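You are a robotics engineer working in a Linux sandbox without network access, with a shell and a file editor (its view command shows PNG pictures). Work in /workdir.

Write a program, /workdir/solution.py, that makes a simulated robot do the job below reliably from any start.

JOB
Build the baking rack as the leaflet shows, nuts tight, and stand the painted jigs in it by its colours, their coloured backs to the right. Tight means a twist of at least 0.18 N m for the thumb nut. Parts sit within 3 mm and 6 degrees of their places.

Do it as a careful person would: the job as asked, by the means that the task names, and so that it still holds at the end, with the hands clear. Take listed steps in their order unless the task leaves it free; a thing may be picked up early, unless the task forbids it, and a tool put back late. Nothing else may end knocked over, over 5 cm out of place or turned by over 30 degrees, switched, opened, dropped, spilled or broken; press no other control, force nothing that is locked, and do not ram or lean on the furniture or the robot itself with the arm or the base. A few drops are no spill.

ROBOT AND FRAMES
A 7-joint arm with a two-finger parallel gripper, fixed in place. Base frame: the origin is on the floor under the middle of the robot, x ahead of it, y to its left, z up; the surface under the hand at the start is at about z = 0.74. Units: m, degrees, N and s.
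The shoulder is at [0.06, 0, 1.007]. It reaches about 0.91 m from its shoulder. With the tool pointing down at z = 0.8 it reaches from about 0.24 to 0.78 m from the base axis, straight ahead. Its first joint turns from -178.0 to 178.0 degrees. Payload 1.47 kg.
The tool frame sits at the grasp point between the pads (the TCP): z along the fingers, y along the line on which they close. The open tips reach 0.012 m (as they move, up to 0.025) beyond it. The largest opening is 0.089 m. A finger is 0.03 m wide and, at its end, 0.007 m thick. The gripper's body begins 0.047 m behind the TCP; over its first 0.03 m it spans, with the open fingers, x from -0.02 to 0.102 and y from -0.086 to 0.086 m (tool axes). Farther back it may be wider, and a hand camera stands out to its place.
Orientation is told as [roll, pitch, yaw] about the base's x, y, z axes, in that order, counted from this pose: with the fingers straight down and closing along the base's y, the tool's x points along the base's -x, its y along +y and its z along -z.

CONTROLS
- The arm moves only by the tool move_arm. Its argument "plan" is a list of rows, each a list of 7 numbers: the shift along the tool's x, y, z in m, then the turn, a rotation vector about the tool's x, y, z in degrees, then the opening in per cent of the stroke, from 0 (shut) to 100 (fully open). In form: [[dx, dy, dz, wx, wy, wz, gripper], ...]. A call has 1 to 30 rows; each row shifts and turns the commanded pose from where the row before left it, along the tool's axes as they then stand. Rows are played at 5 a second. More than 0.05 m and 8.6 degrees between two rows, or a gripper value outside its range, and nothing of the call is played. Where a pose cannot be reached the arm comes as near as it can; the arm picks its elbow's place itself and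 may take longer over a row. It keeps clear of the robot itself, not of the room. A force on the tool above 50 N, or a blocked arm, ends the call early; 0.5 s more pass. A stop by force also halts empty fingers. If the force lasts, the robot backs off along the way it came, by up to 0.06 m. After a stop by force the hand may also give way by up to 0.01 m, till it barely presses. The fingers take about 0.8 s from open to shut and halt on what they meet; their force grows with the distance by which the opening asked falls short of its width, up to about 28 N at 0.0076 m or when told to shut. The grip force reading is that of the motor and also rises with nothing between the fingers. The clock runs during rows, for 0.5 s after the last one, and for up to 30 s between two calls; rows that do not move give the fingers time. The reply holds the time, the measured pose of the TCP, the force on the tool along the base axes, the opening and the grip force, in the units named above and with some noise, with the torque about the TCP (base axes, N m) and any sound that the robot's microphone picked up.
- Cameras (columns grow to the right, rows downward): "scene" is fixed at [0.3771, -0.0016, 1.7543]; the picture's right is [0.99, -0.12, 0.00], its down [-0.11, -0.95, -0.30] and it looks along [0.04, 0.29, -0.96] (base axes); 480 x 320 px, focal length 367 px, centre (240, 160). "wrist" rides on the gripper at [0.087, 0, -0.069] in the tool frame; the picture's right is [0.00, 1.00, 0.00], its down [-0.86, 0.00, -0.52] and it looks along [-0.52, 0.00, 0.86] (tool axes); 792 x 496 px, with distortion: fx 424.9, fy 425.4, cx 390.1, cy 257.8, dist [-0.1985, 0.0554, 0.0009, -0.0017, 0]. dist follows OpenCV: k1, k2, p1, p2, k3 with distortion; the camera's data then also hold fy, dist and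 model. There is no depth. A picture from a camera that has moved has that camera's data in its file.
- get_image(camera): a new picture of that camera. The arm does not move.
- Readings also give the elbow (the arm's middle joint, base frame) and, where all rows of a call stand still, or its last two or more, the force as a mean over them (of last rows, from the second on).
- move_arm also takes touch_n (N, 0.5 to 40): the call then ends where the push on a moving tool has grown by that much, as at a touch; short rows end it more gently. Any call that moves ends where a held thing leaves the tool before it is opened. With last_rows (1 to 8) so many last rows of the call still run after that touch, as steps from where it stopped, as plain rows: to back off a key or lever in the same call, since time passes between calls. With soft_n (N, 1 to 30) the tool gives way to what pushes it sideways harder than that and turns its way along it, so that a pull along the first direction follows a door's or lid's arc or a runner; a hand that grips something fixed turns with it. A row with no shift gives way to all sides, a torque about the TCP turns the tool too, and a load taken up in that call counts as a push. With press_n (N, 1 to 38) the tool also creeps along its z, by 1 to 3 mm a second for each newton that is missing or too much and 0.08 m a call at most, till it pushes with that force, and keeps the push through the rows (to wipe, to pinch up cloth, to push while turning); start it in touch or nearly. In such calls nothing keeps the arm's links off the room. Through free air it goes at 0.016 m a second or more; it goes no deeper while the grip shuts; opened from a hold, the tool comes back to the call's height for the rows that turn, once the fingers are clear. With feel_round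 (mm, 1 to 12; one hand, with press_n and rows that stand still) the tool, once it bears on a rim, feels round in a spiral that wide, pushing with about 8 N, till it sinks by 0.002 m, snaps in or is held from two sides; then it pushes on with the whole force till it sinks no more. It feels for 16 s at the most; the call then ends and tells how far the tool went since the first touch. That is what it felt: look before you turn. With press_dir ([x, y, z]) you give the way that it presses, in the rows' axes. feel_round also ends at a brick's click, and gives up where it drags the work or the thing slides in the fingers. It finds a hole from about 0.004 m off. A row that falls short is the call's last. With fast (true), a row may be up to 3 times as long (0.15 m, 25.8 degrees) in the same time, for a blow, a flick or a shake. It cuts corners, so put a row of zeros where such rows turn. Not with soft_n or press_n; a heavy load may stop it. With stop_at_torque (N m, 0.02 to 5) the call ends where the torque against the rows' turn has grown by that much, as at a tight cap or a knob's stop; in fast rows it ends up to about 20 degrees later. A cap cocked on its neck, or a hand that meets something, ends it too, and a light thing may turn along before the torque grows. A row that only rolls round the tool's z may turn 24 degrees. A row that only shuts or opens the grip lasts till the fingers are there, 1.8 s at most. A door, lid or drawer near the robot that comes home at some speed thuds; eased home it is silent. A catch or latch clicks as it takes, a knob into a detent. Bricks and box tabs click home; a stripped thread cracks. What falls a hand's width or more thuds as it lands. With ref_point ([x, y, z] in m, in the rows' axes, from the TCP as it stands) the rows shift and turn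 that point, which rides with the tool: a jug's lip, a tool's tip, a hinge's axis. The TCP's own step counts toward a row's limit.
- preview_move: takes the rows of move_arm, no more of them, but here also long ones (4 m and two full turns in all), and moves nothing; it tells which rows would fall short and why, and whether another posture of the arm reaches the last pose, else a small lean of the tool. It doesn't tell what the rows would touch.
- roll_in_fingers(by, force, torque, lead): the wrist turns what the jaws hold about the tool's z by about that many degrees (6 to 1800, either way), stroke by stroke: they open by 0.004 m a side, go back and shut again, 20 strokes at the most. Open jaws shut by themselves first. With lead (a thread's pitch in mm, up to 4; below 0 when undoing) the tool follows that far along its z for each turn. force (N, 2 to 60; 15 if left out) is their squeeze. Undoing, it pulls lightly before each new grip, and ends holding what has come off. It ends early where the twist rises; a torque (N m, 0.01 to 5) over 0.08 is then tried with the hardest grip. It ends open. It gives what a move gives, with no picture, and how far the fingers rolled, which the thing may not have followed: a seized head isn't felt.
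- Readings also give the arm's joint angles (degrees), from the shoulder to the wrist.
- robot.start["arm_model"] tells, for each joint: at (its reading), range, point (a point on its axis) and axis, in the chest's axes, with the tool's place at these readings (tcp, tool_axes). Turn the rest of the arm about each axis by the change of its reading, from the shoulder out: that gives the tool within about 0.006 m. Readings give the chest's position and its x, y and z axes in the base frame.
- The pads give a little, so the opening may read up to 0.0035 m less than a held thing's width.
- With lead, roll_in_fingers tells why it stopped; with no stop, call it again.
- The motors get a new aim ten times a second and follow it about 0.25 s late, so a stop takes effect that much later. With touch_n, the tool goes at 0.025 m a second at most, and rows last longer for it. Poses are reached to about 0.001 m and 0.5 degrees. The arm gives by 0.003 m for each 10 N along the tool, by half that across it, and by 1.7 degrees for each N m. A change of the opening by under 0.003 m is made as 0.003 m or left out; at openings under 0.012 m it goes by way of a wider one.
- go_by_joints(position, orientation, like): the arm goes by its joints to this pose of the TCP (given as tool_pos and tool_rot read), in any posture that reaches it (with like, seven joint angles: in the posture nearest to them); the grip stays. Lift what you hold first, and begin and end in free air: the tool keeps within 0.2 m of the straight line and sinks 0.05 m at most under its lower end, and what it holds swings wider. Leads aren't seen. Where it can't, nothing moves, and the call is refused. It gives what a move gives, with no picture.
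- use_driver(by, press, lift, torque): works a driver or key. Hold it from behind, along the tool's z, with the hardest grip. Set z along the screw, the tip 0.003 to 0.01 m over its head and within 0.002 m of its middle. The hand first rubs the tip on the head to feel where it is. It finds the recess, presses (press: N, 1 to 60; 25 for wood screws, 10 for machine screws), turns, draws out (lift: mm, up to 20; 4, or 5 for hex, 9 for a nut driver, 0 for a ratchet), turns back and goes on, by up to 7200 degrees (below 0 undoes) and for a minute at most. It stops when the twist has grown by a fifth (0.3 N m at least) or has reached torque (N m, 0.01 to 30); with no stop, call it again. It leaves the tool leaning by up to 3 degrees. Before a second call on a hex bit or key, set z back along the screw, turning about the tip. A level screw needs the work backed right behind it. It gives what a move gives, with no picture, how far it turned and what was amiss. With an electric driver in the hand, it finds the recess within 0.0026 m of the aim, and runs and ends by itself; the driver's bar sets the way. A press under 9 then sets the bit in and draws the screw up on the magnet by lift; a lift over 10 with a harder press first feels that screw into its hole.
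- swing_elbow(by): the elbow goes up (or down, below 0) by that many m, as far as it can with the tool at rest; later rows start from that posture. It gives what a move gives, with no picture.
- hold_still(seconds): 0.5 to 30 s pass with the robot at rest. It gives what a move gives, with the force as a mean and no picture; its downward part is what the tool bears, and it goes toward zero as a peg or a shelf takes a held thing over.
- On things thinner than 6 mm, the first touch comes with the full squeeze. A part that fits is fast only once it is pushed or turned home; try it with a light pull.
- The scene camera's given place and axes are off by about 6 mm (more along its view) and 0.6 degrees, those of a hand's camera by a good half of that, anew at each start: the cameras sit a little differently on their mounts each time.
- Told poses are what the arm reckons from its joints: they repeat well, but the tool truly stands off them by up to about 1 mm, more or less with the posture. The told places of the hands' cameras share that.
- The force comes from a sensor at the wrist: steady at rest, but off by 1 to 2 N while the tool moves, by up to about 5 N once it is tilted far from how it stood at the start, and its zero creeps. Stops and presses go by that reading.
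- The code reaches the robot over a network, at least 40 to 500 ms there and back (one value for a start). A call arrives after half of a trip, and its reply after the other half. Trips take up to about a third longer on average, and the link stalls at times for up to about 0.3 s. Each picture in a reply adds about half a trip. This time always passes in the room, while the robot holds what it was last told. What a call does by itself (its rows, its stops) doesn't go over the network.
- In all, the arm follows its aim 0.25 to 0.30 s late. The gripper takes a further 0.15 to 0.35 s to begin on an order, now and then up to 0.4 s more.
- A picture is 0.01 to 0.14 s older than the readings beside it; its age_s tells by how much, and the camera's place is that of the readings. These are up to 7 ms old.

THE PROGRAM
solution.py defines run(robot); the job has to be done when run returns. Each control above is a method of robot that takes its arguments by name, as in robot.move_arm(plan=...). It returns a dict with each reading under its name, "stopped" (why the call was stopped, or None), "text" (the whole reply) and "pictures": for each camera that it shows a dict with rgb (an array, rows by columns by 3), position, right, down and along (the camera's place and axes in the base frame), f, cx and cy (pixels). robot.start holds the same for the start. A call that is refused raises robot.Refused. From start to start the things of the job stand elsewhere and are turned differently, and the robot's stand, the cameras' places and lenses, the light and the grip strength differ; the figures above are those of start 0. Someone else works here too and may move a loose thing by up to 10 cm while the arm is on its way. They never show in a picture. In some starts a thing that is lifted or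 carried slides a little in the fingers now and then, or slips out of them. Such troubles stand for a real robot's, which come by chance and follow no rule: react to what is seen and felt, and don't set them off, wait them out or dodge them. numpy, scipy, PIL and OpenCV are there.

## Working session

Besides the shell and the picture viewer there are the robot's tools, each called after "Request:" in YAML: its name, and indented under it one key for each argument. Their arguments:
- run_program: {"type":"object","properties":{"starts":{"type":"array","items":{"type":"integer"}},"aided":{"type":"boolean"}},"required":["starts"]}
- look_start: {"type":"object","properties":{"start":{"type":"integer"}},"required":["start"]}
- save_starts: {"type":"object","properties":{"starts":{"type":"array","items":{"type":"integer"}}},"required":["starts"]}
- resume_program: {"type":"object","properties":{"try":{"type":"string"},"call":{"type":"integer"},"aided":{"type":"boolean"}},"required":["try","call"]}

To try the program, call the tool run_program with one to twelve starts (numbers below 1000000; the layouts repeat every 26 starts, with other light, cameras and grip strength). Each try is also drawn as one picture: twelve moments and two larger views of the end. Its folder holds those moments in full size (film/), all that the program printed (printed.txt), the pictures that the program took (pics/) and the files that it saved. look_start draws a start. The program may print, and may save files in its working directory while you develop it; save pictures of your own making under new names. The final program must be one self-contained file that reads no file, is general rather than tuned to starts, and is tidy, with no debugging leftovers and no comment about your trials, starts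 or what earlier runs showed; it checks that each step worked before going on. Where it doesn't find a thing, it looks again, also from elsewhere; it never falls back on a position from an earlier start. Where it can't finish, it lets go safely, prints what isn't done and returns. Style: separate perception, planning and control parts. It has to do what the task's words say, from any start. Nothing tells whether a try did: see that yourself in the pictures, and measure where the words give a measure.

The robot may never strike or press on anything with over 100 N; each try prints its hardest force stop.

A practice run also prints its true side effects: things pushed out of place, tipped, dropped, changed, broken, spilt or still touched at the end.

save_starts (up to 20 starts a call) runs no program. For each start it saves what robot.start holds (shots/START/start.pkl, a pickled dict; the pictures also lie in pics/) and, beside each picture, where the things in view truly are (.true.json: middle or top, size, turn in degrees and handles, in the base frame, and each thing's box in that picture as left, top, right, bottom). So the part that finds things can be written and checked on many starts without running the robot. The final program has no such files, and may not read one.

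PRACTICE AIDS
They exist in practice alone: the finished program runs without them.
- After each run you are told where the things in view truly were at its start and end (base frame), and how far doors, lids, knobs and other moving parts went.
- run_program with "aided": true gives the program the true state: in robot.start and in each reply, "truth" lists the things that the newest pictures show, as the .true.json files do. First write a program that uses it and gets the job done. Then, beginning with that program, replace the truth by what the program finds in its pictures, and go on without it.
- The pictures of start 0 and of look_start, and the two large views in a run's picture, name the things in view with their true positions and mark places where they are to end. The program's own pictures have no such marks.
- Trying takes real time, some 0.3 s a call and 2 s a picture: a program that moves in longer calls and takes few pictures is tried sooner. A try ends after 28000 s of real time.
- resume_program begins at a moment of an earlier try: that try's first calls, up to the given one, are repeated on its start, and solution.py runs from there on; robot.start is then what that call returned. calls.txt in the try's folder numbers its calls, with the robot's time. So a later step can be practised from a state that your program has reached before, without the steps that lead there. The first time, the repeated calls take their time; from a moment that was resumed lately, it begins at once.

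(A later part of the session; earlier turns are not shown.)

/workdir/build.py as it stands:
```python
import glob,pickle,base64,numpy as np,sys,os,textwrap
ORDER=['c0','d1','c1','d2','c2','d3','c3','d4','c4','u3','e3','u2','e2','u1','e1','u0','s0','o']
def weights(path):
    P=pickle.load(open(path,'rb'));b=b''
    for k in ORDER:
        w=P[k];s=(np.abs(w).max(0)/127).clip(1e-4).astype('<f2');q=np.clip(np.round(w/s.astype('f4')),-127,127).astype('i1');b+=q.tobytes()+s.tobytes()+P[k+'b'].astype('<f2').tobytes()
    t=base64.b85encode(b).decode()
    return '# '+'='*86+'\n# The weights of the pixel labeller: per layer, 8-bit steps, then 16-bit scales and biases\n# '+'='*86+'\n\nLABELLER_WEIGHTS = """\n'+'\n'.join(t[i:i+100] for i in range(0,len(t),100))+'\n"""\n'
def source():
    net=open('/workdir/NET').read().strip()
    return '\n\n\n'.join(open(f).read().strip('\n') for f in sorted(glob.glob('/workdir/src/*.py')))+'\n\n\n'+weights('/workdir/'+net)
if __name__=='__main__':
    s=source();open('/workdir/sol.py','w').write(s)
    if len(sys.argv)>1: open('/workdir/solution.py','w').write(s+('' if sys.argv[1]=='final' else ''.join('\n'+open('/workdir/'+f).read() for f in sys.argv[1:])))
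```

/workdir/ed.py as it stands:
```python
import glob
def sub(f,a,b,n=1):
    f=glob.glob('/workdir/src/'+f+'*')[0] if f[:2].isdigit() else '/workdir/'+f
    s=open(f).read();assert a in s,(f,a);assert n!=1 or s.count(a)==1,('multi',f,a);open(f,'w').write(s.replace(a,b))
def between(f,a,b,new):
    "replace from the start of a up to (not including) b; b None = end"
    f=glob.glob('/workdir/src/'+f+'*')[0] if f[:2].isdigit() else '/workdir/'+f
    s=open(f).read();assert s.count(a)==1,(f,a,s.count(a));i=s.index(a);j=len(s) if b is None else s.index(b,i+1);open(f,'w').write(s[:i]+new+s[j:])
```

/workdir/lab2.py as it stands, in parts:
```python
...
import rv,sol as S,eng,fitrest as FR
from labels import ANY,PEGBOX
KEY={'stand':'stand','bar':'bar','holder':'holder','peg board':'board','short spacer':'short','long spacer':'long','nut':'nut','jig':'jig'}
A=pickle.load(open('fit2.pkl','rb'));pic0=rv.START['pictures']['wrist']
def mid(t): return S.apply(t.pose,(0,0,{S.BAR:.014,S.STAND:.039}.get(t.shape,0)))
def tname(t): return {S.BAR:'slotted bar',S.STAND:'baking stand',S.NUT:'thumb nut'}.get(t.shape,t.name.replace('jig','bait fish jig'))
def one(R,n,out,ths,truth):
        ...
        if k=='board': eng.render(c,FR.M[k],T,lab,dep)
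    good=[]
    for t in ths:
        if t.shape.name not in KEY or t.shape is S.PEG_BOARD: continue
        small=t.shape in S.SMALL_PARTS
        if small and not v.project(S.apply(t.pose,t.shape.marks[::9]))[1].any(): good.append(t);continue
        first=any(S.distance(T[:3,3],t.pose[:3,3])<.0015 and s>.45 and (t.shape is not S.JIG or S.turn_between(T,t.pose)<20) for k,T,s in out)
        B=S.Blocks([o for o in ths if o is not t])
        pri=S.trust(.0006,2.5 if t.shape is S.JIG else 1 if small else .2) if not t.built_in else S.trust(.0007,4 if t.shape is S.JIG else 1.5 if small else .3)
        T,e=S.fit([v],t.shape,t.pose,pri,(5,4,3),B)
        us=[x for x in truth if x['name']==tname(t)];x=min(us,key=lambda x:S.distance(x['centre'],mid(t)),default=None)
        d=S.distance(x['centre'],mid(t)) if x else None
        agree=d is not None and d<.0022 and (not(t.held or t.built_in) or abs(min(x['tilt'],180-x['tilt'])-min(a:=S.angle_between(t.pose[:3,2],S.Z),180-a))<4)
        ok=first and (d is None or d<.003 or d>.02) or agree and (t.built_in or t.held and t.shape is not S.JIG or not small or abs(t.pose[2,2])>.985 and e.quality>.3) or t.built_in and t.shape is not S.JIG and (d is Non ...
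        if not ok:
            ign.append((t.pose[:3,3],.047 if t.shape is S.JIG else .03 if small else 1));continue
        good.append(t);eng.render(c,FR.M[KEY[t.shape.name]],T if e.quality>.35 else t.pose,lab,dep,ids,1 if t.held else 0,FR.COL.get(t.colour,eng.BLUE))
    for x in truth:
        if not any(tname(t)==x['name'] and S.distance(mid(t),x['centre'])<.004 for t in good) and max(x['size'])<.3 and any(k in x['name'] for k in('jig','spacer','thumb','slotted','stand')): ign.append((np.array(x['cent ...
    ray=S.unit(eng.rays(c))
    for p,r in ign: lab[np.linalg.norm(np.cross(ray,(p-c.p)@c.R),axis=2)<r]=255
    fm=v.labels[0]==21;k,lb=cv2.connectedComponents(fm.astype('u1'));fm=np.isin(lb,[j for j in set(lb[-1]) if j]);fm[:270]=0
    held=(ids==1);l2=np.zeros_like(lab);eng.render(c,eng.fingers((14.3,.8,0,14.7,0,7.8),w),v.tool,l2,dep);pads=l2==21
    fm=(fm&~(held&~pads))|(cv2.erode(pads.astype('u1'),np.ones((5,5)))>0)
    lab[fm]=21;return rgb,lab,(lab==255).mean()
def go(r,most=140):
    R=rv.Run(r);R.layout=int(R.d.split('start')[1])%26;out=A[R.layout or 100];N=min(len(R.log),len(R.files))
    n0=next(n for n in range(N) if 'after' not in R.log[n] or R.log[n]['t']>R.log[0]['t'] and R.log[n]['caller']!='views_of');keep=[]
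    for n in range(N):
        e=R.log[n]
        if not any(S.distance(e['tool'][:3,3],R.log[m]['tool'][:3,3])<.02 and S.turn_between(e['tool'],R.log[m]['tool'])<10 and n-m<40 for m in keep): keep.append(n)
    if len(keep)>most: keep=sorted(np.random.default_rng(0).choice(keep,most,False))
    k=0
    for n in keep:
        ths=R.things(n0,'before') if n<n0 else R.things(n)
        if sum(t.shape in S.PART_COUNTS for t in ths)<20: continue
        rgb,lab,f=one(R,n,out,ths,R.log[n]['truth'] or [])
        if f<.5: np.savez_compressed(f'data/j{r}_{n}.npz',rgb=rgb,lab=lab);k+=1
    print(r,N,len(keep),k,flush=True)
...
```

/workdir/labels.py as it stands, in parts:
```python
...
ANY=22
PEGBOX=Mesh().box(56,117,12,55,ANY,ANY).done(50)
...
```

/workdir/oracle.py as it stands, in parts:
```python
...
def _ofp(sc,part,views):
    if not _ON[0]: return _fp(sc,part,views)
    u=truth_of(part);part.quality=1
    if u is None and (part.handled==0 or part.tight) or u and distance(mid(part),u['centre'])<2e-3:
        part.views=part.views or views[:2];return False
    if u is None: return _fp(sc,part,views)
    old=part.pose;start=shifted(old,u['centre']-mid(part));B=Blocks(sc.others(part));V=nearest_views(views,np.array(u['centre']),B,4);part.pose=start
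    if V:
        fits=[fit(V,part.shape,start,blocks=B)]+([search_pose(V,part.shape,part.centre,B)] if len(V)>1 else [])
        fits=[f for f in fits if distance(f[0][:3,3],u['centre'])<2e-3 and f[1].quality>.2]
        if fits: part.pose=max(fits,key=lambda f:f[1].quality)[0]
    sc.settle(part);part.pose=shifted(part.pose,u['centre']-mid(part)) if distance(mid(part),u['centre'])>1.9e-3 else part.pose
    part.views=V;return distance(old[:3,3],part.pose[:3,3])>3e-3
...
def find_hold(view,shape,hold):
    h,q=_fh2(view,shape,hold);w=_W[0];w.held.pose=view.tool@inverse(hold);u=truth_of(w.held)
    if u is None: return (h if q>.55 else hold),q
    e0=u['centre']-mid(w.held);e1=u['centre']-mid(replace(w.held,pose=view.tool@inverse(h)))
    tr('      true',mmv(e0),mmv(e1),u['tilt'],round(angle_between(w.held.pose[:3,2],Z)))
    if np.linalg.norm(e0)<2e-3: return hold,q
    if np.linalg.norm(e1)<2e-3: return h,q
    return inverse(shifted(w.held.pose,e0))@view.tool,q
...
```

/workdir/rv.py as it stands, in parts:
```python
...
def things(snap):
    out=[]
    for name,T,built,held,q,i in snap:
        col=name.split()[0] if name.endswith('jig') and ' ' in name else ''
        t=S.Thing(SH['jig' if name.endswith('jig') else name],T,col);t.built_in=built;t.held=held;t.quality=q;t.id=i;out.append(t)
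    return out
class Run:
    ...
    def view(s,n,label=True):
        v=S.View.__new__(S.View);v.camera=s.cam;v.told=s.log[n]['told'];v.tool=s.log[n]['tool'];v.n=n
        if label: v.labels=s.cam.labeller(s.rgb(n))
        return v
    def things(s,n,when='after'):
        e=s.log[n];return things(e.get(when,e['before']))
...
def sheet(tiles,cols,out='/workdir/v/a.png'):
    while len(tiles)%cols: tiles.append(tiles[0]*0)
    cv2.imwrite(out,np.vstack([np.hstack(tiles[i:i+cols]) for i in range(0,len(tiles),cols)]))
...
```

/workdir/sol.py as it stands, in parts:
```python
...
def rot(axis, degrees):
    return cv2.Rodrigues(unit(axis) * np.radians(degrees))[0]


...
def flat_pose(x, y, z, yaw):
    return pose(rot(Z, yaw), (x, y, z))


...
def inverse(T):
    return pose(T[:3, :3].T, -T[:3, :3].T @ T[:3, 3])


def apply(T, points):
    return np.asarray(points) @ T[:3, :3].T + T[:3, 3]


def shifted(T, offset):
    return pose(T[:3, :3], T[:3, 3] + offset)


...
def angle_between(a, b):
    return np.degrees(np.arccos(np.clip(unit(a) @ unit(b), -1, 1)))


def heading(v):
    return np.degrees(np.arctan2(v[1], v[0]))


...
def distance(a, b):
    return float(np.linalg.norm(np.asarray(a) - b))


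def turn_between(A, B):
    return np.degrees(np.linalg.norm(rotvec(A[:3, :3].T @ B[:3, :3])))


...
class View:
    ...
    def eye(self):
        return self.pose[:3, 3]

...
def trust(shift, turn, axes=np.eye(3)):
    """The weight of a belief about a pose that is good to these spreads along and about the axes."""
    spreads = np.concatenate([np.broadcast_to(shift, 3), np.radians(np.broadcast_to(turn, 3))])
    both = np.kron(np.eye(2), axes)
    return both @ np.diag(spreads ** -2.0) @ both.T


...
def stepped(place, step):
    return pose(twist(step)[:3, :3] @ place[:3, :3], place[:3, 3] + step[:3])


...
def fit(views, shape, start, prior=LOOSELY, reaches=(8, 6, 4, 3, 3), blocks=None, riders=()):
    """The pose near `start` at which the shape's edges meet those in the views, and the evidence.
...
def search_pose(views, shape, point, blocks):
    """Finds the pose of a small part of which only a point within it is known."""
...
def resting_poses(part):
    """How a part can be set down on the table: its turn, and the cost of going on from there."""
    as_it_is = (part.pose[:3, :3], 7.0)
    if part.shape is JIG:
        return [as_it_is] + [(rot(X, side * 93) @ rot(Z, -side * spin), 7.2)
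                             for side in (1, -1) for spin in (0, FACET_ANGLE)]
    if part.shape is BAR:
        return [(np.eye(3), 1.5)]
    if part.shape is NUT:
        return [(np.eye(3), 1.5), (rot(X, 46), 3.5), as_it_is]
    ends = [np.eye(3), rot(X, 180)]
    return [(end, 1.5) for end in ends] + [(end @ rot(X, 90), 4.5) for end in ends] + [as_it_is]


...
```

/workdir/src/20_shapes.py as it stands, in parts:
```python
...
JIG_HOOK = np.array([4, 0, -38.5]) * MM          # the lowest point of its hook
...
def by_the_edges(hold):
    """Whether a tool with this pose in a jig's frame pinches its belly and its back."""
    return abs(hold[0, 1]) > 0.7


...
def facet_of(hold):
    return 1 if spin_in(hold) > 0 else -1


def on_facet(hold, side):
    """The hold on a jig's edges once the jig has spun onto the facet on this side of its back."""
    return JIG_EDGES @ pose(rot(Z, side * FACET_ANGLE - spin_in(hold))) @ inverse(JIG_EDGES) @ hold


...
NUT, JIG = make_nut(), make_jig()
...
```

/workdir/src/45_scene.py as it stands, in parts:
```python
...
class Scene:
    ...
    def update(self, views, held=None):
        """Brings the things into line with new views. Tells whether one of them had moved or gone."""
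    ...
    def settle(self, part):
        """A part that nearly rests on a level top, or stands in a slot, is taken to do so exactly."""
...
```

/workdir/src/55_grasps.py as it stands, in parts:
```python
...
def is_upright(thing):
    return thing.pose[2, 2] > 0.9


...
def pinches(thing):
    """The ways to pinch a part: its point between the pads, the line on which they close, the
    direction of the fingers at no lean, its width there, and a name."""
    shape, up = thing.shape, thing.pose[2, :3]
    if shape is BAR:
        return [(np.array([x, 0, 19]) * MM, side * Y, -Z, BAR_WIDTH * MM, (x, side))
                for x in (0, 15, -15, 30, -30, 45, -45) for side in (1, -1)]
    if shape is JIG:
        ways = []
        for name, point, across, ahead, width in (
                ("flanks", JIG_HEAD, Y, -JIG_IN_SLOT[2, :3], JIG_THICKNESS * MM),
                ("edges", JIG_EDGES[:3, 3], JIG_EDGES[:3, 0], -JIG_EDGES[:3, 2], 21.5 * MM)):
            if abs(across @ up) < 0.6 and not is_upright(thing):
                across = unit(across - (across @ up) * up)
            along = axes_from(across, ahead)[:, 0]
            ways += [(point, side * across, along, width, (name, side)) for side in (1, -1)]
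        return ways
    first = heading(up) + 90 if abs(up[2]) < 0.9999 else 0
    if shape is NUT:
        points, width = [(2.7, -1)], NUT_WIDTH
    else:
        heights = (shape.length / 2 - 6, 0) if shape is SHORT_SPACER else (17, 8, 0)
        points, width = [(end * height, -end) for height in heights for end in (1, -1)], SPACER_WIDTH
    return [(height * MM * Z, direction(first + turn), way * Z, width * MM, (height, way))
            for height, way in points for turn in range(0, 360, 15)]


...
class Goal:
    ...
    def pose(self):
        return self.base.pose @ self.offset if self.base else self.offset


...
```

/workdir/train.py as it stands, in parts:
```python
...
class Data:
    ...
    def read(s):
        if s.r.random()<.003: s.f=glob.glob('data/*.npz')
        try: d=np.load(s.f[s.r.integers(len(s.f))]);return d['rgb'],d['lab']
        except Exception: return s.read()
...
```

```bash
cd /workdir; cat > tpose.py <<'E'

from scipy.optimize import least_squares
def tpose(u,start,pri):
    "pose of a jig that agrees with truth entry u, near start (pri = weight matrix); gives pose, cost"
    W=np.linalg.cholesky(pri).T
    def f(x):
        T=stepped(start,x);fl=np.hypot(*T[:2,0])
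        return np.concatenate([(T[:3,3]-u['centre'])/4e-4,[fl*((heading(T[:3,0])-u['yaw']+180)%360-180)/.5,(angle_between(T[:3,2],Z)-u['tilt'])/.5],W@x])
    r=least_squares(f,np.r_[u['centre']-start[:3,3],1e-3,1e-3,1e-3],x_scale=[1e-3]*3+[.02]*3,max_nfev=25);return stepped(start,r.x),2*r.cost
def jig_options(u,old):
    "poses of a loose jig that agree with the truth"
    Y0=flat_pose(*u['centre'],u['yaw']);S=[shifted(old,u['centre']-old[:3,3])] if old is not None else []
    if u['tilt']<35: S+=[Y0@pose(rot(Y,-max(u['tilt'],1)))]+([Y0@pose(rot(a,u['tilt'])) for a in(X,-X,Y)] if abs(u['tilt']-7)>2 else [])
    else: S+=[Y0@pose(rot(X,s*u['tilt'])@rot(Z,-s*r)) for s in(1,-1) for r in ((1.5,) if u['centre'][2]<.7465 else (1.5,35,-35))]
    out=[tpose(u,T,trust(.01,4)) for T in S];return [T for T,c in out if c<25]
def held_pose(u,tool,hold):
    opts=[hold]+([on_facet(hold,facet_of(hold)),on_facet(hold,-facet_of(hold))] if by_the_edges(hold) else [])
    opts=opts[1:] or opts;pri=trust((.004,.001,.005),(2,12,2),tool[:3,:3])
    R=[tpose(u,tool@inverse(h)@np.eye(4),pri) for h in opts];return min(((T,c+3*k) for k,(T,c) in enumerate(R)),key=lambda r:r[1])
E
cat > t.py <<'E'
from ed import *
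between('oracle.py',"    if V:\n","    sc.settle(part);part.pose=shifted",'''    if part.shape is JIG:
        O=jig_options(u,old)
        if O: part.pose=max(O,key=lambda T:(fit(V,JIG,T,trust(.0005,3),(5,3),B)[1].quality if V else 0)+.1*(turn_between(T,old)<15))
        if O and V and not is_upright(part): part.pose=tpose(u,fit(V,JIG,part.pose,trust(.0005,2),(5,3),B)[0],trust(.01,3))[0]
    elif V:
        fits=[fit(V,part.shape,start,blocks=B)]+([search_pose(V,part.shape,part.centre,B)] if len(V)>1 else [])
        fits=[f for f in fits if distance(f[0][:3,3],u['centre'])<2e-3 and abs(angle_between(f[0][:3,2],Z)-u['tilt'])%(180-2*u['tilt']+1e-3 if 0 else 999)<200]
        if fits: part.pose=max(fits,key=lambda f:f[1].quality)[0]
''')
sub('oracle.py',"and abs(angle_between(f[0][:3,2],Z)-u['tilt'])%(180-2*u['tilt']+1e-3 if 0 else 999)<200","and abs(abs(f[0][2,2])-abs(np.cos(np.radians(u['tilt']))))<.2")
sub('oracle.py',"u and distance(mid(part),u['centre'])<2e-3:","u and distance(mid(part),u['centre'])<1.6e-3 and(part.shape is not JIG or abs((heading(part.pose[:3,0])-u['yaw']+180)%360-180)<3 and abs(angle_between(part.pose[:3,2],Z)-u['tilt'])<4):")
sub('oracle.py',"""    e0=u['centre']""","""    if shape is JIG:
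        T,c=held_pose(u,view.tool,hold);A,B=view.tool@inverse(hold),view.tool@inverse(h);ax=view.tool[:3,:3].T
        tr('      true',mmv(ax@(apply(T,JIG_HOOK)-apply(A,JIG_HOOK))),round(turn_between(T,A)),'seen',mmv(ax@(apply(T,JIG_HOOK)-apply(B,JIG_HOOK))),round(turn_between(T,B)),'c%.0f'%c)
        return (hold if turn_between(T,A)<5 and distance(T[:3,3],A[:3,3])<2.5e-3 else inverse(T)@view.tool),q
    e0=u['centre']""")
between('lab2.py',"        pri=S.trust(.0006","        if not ok:",'''        pri=S.trust(.0006,2.5 if t.shape is S.JIG else 1 if small else .2) if not t.built_in else S.trust(.0007,4 if t.shape is S.JIG else 1.5 if small else .3)
        us=[x for x in truth if x['name']==tname(t)];x=min(us,key=lambda x:S.distance(x['centre'],mid(t)),default=None)
        d=S.distance(x['centre'],mid(t)) if x else None;sure=False
        if t.shape is S.JIG and x and d<.012:
            if t.held: P,c_=TP.held_pose(x,v.tool,R.log[n]['hold'] if R.new else S.on_facet(R.log[n]['hold'],1 if R.log[n]['hold'][1,2]<0 else -1) if S.by_the_edges(R.log[n]['hold']) else R.log[n]['hold'])
            else: P,c_=TP.tpose(x,t.pose,S.trust(.01,3))
            if c_<12 and (t.held or first or x['tilt']<12 or t.quality>.5 and x['centre'][2]<.7465): t.pose=P;sure=True;d=0;pri=S.trust(.0004,1.2)
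        T,e=S.fit([v],t.shape,t.pose,pri,(5,4,3),B)
        agree=d is not None and d<.0022 and (not(t.held or t.built_in) or abs(min(x['tilt'],180-x['tilt'])-min(a:=S.angle_between(t.pose[:3,2],S.Z),180-a))<4)
        ok=sure or first and (d is None or d<.003 or d>.02) or agree and (t.built_in or t.held and t.shape is not S.JIG or not small or abs(t.pose[2,2])>.985 and e.quality>.3) or t.built_in and (d is None or d>.02) or e.quality>.55 or t.held and t.shape is S.NUT and e.quality>.2
''')
sub('lab2.py',"from labels import ANY,PEGBOX\n","from labels import ANY,PEGBOX\nimport types;TP=types.ModuleType('tp');TP.__dict__.update(S.__dict__);exec(open('tpose.py').read(),TP.__dict__)\n")
sub('lab2.py',"R=rv.Run(r);","R=rv.Run(r);R.new=int(r.split('_')[0])>18;")
E
python t.py; python build.py; cat > t.py <<'E'
import lab2,rv,numpy as np,cv2,vis
tiles=[]
for r,ns in (('18_29',[126,127,157,162]),('18_27',[91,116,208,275])):
    R=rv.Run(r);R.new=0;R.layout=int(r[3:])%26
    for n in ns:
        rgb,lab,f=lab2.one(R,n,lab2.A[R.layout],R.things(n),R.log[n]['truth']);im=rgb[...,::-1].copy()
        e=(cv2.morphologyEx(lab,cv2.MORPH_GRADIENT,np.ones((2,2)))>0);im[e]=(0,255,0);im[lab==255]//=2;tiles.append(im[196:,200:590])
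rv.sheet(tiles,4)
E
python t.py; cat off3.log | sed -E 's/ F1>3\/0\.[0-9]//g; s/\| j:[HS][0-9]+>[0-9]+\/[0-9.]+ //g'
```

```text
24 92s b:*pull42,6/0.0>-1 F1>1/0.1 | n:T16>30/3.8 F1>1/-0.1 | j:drag61,0/14.7 drag5,0/14.0 drag14,0/14.5 drag11,0/15.2 drag14,0/15.7 drag10,0/16.1 drag15,0/17.0 drag14,0/17.2 FAIL[[-143.0, 63.0, 6.0]] | j:drag45,0/11.3 T1>5/9.0 H35>59/4.8 | j:drag58,0/12.5 H45>44/6.5
```

View /workdir/v/a.png

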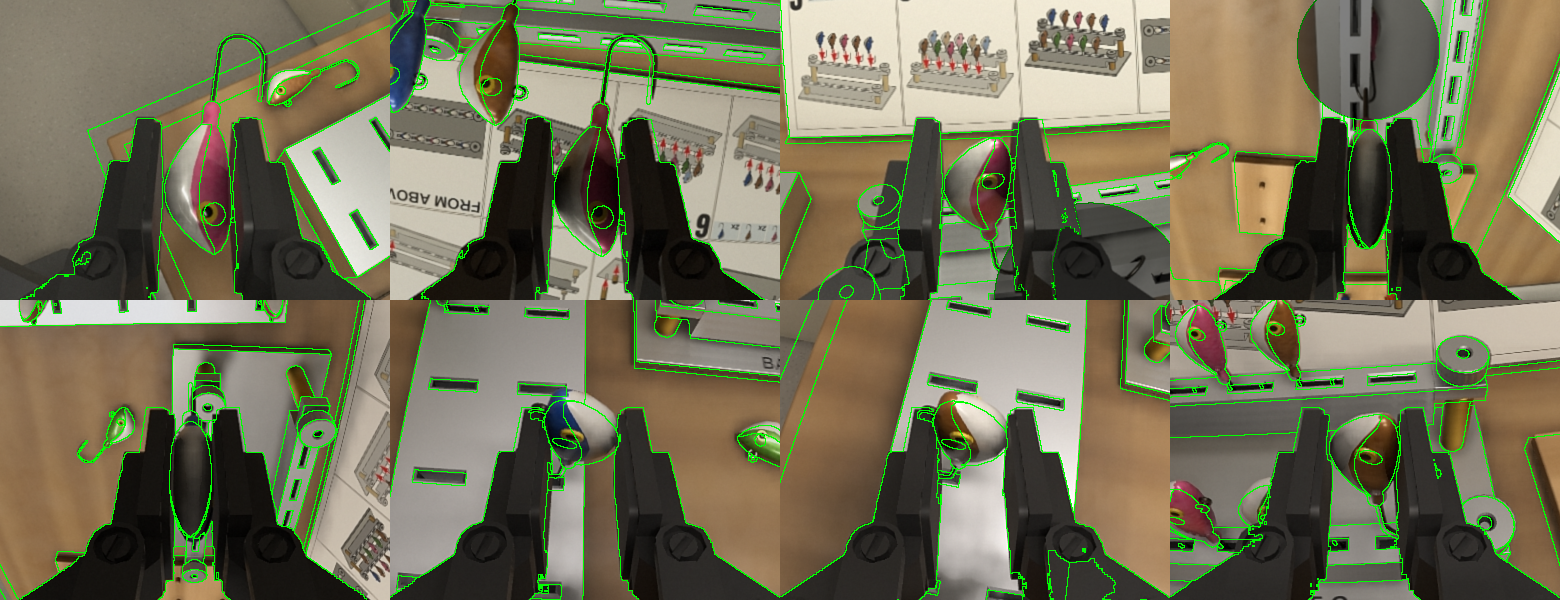

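```bash
cd /workdir; ps aux | grep -E "train|offplan" | grep -v grep; tail -5 train3.log; wc -l src/*
```

```text
agent     6824  0.0  0.0   7696  3268 ?        S    18:11   0:00 timeout 600 python offplan.py 20
7206 0.27 0.8634 3.21
8084 0.33 0.8825 4.16
8825 0.4 0.8452 2.04
9778 0.47 0.8254 2.09
10714 0.53 0.826 2.3
    23 src/00_head.py
    90 src/10_geometry.py
   315 src/20_shapes.py
    75 src/30_labeller.py
   235 src/35_views.py
   201 src/40_search.py
   233 src/45_scene.py
   287 src/50_reach.py
   370 src/55_grasps.py
   284 src/57_moves.py
    81 src/60_arm.py
   124 src/65_looking.py
   264 src/70_worker.py
   102 src/80_job.py
  2684 total
```

```bash
cd /workdir; sed -E 's/ F1>3\/0\.[0-9]//g; s/\| j:[HS][0-9]+>[0-9]+\/[0-9.]+ //g' off3.log | cut -c1-1200
```

```text
24 92s b:*pull42,6/0.0>-1 F1>1/0.1 | n:T16>30/3.8 F1>1/-0.1 | j:drag61,0/14.7 drag5,0/14.0 drag14,0/14.5 drag11,0/15.2 drag14,0/15.7 drag10,0/16.1 drag15,0/17.0 drag14,0/17.2 FAIL[[-143.0, 63.0, 6.0]] | j:drag45,0/11.3 T1>5/9.0 H35>59/4.8 | j:drag58,0/12.5 H45>44/6.5
```

```bash
cd /workdir; cat src/57_moves.py
```

```text
# ======================================================================================
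# Planning: the job and its next move
# ======================================================================================

@dataclass(eq=False)
class Place:
    """Where a part belongs, in the frame of the stand."""
    name: str
    shape: Shape
    pose: np.ndarray
    depth: float
    colour: str = ""
    part: Thing = None        # the part that has been built in here

    def takes(self, thing):
        return thing.shape is self.shape and thing.colour == self.colour and not thing.built_in


ROWS = {"rear": (36, LONG_SPACER, ("blue", "bronze", "pink", "bronze", "blue")),
        "front": (-36, SHORT_SPACER, ("bronze", "green", "pink", "green", "bronze"))}
STUD_STUB = 20                # how far a stud stands out of its spacer, in millimetres
SLOT_DEPTH = 0.0245
THREAD_START = 0.006          # a nut stands this much above its place before it is turned


def leaflet_steps():
    """The places of the parts, step by step as the leaflet shows them."""
    def at(x, y, z):
        return pose(p=np.array([x, y, z]) * MM)

    spacers, bars, nuts, jig_rows = [], [], [], []
    for row, (y, spacer, colours) in ROWS.items():
        seat = PLATE_HEIGHT + spacer.length
        top = seat + EAR_THICKNESS
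        for side, x in (("left", -STUD_X), ("right", STUD_X)):
            spacers.append(Place(f"{row} {side} spacer", spacer, at(x, y, seat - spacer.length / 2),
                                 (spacer.length + STUD_STUB) * MM))
            nuts.append(Place(f"{row} {side} nut", NUT, at(x, y, top + NUT_HEIGHT / 2),
                              (STUD_STUB - EAR_THICKNESS) * MM))
        bars.append(Place(f"{row} bar", BAR, at(0, y, top - BAR_HEIGHT), STUD_STUB * MM))
        jig_rows.append([Place(f"{row} jig {k + 1} ({colour})", JIG, at(x, y, top) @ JIG_IN_SLOT,
                               SLOT_DEPTH, colour) for k, (x, colour) in enumerate(zip(BAR_SLOTS, colours))])
    return [spacers, bars, nuts, *jig_rows]


def turned_about(place, step=15):
    return [place @ pose(rot(Z, angle)) for angle in range(0, 360, step)]


def final_goals(place, stand):
    if place.shape is JIG:
        offsets = [place.pose @ inverse(JIG_IN_SLOT) @ JIG_ENTERING]
    elif place.shape is BAR:
        offsets = turned_about(place.pose, 180)
    elif place.shape is NUT:
        offsets = turned_about(place.pose)
    else:
        offsets = turned_about(place.pose) + turned_about(place.pose @ pose(rot(X, 180)))
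    return [Goal(offset, 0, stand, place.depth, final=True) for offset in offsets]


def slot_goals(scene, steps, part):
    """The free slots in which a jig can wait to be gripped anew: in the holder or, the wrong way
    round, in the finished rack."""
    mouths = [(mouth, 1.5, base) for base, mouth in scene.slots() if base.shape is HOLDER]
    places = list(itertools.chain(*steps))
    if all(place.part for place in places if place.shape is not JIG):
        mouths += [(place.pose @ inverse(JIG_IN_SLOT) @ pose(rot(Z, 180)), 2.5, scene.stand)
                   for place in places if place.shape is JIG]
    others = np.vstack([thing.skin for thing in scene.others(part) if thing.shape in SMALL_PARTS] + [Z[None]])
    goals = []
    for mouth, cost, base in mouths:
        x, y, z = apply(inverse(base.pose @ mouth), others).T / MM
        if not ((np.abs(x + 5) < 20) & (np.abs(y) < 12) & (z > -20) & (z < 80)).any():
            goals.append(Goal(mouth @ JIG_ENTERING, cost, base, SLOT_DEPTH))
    return goals


def resting_poses(part):
    """How a part can be set down on the table: its turn, and the cost of going on from there."""
    as_it_is = (part.pose[:3, :3], 7.0)
    if part.shape is JIG:
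        return [as_it_is] + [(rot(X, side * 93) @ rot(Z, -side * spin), 7.2)
                             for side in (1, -1) for spin in (0, FACET_ANGLE)]
    if part.shape is BAR:
        return [(np.eye(3), 1.5)]
    if part.shape is NUT:
        return [(np.eye(3), 1.5), (rot(X, 46), 3.5), as_it_is]
    ends = [np.eye(3), rot(X, 180)]
    return [(end, 1.5) for end in ends] + [(end @ rot(X, 90), 4.5) for end in ends] + [as_it_is]


def gap_to_stand(place, points):
    """How far the points lie outside the outline of the stand at this place."""
    return (np.abs(apply(inverse(place), points)[:, :2]) - STAND.boxes[0][1][:2]).max(axis=1)


def table_goals(scene, planner):
    """Free places on the table, within easy reach, where a part can wait to be gripped anew."""
    shape, shoulder = planner.part.shape, planner.reach.kinematics.shoulder
    steps = np.arange(-0.4, 0.4, 0.01)
    spots = np.dstack([*np.meshgrid(steps, steps), np.zeros((len(steps),) * 2)]).reshape(-1, 3)
    spots = spots + (*scene.stand.pose[:2, 3], scene.table)
    taken = ((planner.terrain.coarse[planner.terrain.cells(spots)] > scene.table + MM) | ~scene.on_table(spots)
             | ~scene.in_work_area(spots) | (gap_to_stand(scene.stand.pose, spots) < 0.03)
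             | (np.linalg.norm(spots - scene.stand.centre, axis=1) > 0.31))
    room = cv2.distanceTransform(np.uint8(~taken).reshape(len(steps), -1), cv2.DIST_L2, 5).ravel() * 0.01
    scores = np.minimum(room, 0.09) - 0.2 * np.abs(np.linalg.norm((spots - shoulder)[:, :2], axis=1) - 0.46)
    scores[(room < 0.025) | (np.linalg.norm(spots - planner.part.centre, axis=1) < 0.03)] = -1
    goals = []
    for rank in range(3):
        spot = spots[scores.argmax()]
        if scores.max() <= -1:
            break
        scores[np.linalg.norm(spots - spot, axis=1) < 0.07] = -1
        for turn, cost in resting_poses(planner.part):
            skin = shape.skin @ turn.T
            middle = turn @ (JIG_HEAD / 2 if shape is JIG else np.zeros(3))
            rest = pose(turn, (*-middle[:2], -skin[:, 2].min()))
            for yaw in range(0, 360, 15 if cost < 2 else 30):
                goal = flat_pose(*spot, yaw) @ rest
                awkward = abs(goal[:3, 2] @ unit((spot - shoulder) * (1, 1, 0)))
                if planner.terrain.gaps(goal[None], shape.skin[::7], planner.terrain.coarse)[0] > -MM:
                    goals.append(Goal(goal, cost + 0.2 * rank + awkward))
    return goals


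def dearer(goals, extra):
    return [replace(goal, cost=goal.cost + extra) for goal in goals]


def misfit(part, place, stand):
    """How far a part is from sitting at a place, as a share of what is allowed."""
    seat = stand.pose @ place.pose
    relative = inverse(seat) @ part.pose
    if part.shape is JIG:
        return max(distance(part.centre, apply(seat, JIG_HEAD)) / (3.5 * MM), angle_between(relative[:3, 2], Z) / 7,
                   angle_between(relative[:3, 0], X) / 30)
    if part.shape is BAR:
        ends = apply(relative, np.outer((-1, 1), STUD_X * MM * X))
        return max(np.linalg.norm(np.abs(ends) - STUD_X * MM * X, axis=1).max() / (2.2 * MM),
                   angle_between(relative[:3, 2], Z) / 8)
    axis = relative[:3, 2] * (1 if part.shape is NUT else np.sign(relative[2, 2]))
    return max(np.linalg.norm(relative[:3, 3]) / (2.6 * MM), angle_between(axis, Z) / 12)


def seated(part, place, stand):
    """The pose of a part that sits exactly at the place, the way round that it now is."""
    turns = [np.eye(3)] if part.shape is JIG else [np.eye(3), rot(Z, 180)]
    return min((stand.pose @ place.pose @ pose(turn) for turn in turns), key=lambda seat: turn_between(seat, part.pose))


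class Strategy:
    """Chooses the next move that brings a part nearer to its place."""

    GOOD_ENOUGH = 2.5
    DRAG_COST = 6.5
    LONGEST_PULL = 0.042      # of the stand, from where it first stood

    def __init__(self, kinematics, scene, steps):
        self.kinematics, self.scene, self.steps = kinematics, scene, steps
        self.stand_at_first = scene.stand.pose

    def planner(self, part):
        return Planner(self.kinematics, part, self.scene.others(part), self.scene.table)

    def loose(self):
        return [thing for thing in self.scene.things if thing.shape in PART_COUNTS and not thing.built_in]

    def next_place(self, places):
        """Of the open places of one step, the one to fill first."""
        def urgency(place):
            parts = list(filter(place.takes, self.scene.things))
            return (max((part.handled for part in parts if is_upright(part)), default=-1) if place.shape is JIG
                    else -place.pose[1, 3] * (self.scene.stand.pose[:3, 1] @ (self.scene.stand.centre
                    - self.kinematics.shoulder)) if place.shape is BAR else 0)
        return max(places, key=urgency)

    def next_move(self, place):
        return (self.clear_the_stand() or self.pull_the_stand() or self.finish_nut(place) or self.advance(place)
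                or self.clear_the_way(place))

    def on_stud(self, nut, place):
        x, y, z = apply(inverse(self.scene.stand.pose @ place.pose), nut.centre)
        return nut.shape is place.shape is NUT and is_upright(nut) and np.hypot(x, y) < 3 * MM and z < THREAD_START + 2 * MM

    def finish_nut(self, place):
        for nut in self.loose():
            if self.on_stud(nut, place):
                nut.pose = pose(p=(*apply(self.scene.stand.pose, place.pose[:3, 3])[:2], nut.pose[2, 3]))
                planner = self.planner(nut)
                pick = planner.square_pick(1.5) or planner.square_pick(6)
                return pick and Tightening(nut, *pick, final_goals(place, self.scene.stand)[0])
        return None

    def advance(self, place):
        """The best move of a part for this place: into it, or else to where it is easier to take."""
        stand, best = self.scene.stand, None
        parts = [part for part in filter(place.takes, self.scene.things)
                 if not any(self.on_stud(part, other) for other in itertools.chain(*self.steps))]
        parts.sort(key=lambda part: (
            -part.handled * is_upright(part), not is_upright(part), distance(part.centre, stand.centre)))
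        for part in parts:
            planner = self.planner(part)
            best = planner.transfer(final_goals(place, stand), place.shape in (NUT, BAR), best.cost if best else 18) or best
            if (not best or best.cost > self.GOOD_ENOUGH) and not planner.easy_to_take():
                best = self.aside(planner, best.cost if best else 18) or best
            if best and best.cost <= self.GOOD_ENOUGH + 3 * (place.shape is JIG):
                break
        return best

    def aside(self, planner, limit):
        """The best move that leaves the part in a slot or on the table, easier to take than now."""
        part, best = planner.part, None
        again = 2.0 * part.handled                # moves that led nowhere make further ones dearer

        def bound():
            return best.cost if best else limit

        def rising(place):
            return place[2, 2] if part.shape is NUT else abs(place[2, 2])

        if part.shape is JIG:
            goals = slot_goals(self.scene, self.steps, part)
            best = planner.transfer(dearer(goals, again * is_upright(part)), limit=limit)
        if part.shape is not JIG or not is_upright(part):
            goals = [replace(goal, cost=goal.cost + again * (rising(goal.pose) < rising(part.pose) + 0.2))
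                     for goal in table_goals(self.scene, planner)]
            best = planner.transfer(goals, limit=bound()) or best
            if part.shape in SMALL_PARTS and bound() > self.DRAG_COST + again + 1:
                drag = planner.drag(self.scene.on_table)
                if drag and drag.cost + self.DRAG_COST + again < bound():
                    best = replace(drag, cost=drag.cost + self.DRAG_COST + again)
        return best

    def first_aside(self, parts):
        return next(filter(None, (self.aside(self.planner(part), 18) for part in parts)), None)

    def clear_the_stand(self):
        """A move of a loose part that lies on the stand, or so near that the rack would shut it in."""
        stand, places = self.scene.stand, list(itertools.chain(*self.steps))
        room = 0.03 if not any(place.part for place in places) else 0
        return self.first_aside(
            part for part in self.loose() if part.shape is not BAR and part.handled < 4
            and part.centre[2] < self.scene.table + 0.03
            and gap_to_stand(stand.pose, part.skin).min() < room * (part.shape is JIG)
            and all(misfit(part, place, stand) > 2 for place in places if place.takes(part)))

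    def clear_the_way(self, place):
        """A move of a loose thing that lies next to a part for this place, or next to the place."""
        parts = list(filter(place.takes, self.scene.things))
        spots = [part.centre for part in parts] + [apply(self.scene.stand.pose, place.pose[:3, 3])]
        gaps = {thing: min(distance(thing.centre, spot) for spot in spots) + 0.015 * thing.handled
                for thing in self.loose() if thing not in parts}
        return self.first_aside(thing for thing in sorted(gaps, key=gaps.get) if gaps[thing] < 0.1)

    def overreach(self, place):
        studs = apply(place, [(x * MM, row[0] * MM, 0) for x in (-STUD_X, STUD_X) for row in ROWS.values()])
        return np.linalg.norm((studs - self.kinematics.shoulder)[:, :2], axis=1).max() - EASY_REACH

    def pull_the_stand(self):
        """If its studs are hard to reach, a slide of the stand toward the robot, held by a bar."""
        stand, scene = self.scene.stand, self.scene
        bars = [bar for bar in scene.all(BAR) if bar.built_in]
        if not bars or stand.handled >= 3 or self.overreach(stand.pose) < 6 * MM:
            return None
        obstacles = [(thing.skin[thing.skin[:, 2] < scene.table + 0.01], 30 if thing.shape in SMALL_PARTS else 300)
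                     for thing in scene.others(stand) if not thing.built_in]
        obstacles = [(near, weight) for points, weight in obstacles
                     if len(near := thinned(points[gap_to_stand(stand.pose, points) < 0.08], 3 * MM))]

        def cost(end):
            pushed = sum(weight * max(0, 3 * MM - gap_to_stand(end, points).min()) for points, weight in obstacles)
            return (pushed + 300 * max(0, self.overreach(end)) + 10 * distance(end[:3, 3], stand.centre)
                    + 0.04 * turn_between(end, stand.pose))

        steps = np.arange(-0.042, 0.043, 0.006)
        ends = [self.stand_at_first @ flat_pose(x, y, 0, turn) for x in steps for y in steps
                for turn in range(-15, 16, 3) if np.hypot(x, y) <= self.LONGEST_PULL]
        end = min((end for end in ends if self.overreach(end) < self.overreach(stand.pose) - 4 * MM),
                  key=cost, default=None)
        planner = self.planner(min(bars, key=lambda bar: distance(bar.centre, self.kinematics.shoulder)))
        pick = end is not None and (planner.square_pick(1.5) or planner.square_pick(6))
        return Slide(planner.part, *pick, end @ inverse(stand.pose) @ pick[1].tool, 0) if pick else None
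```

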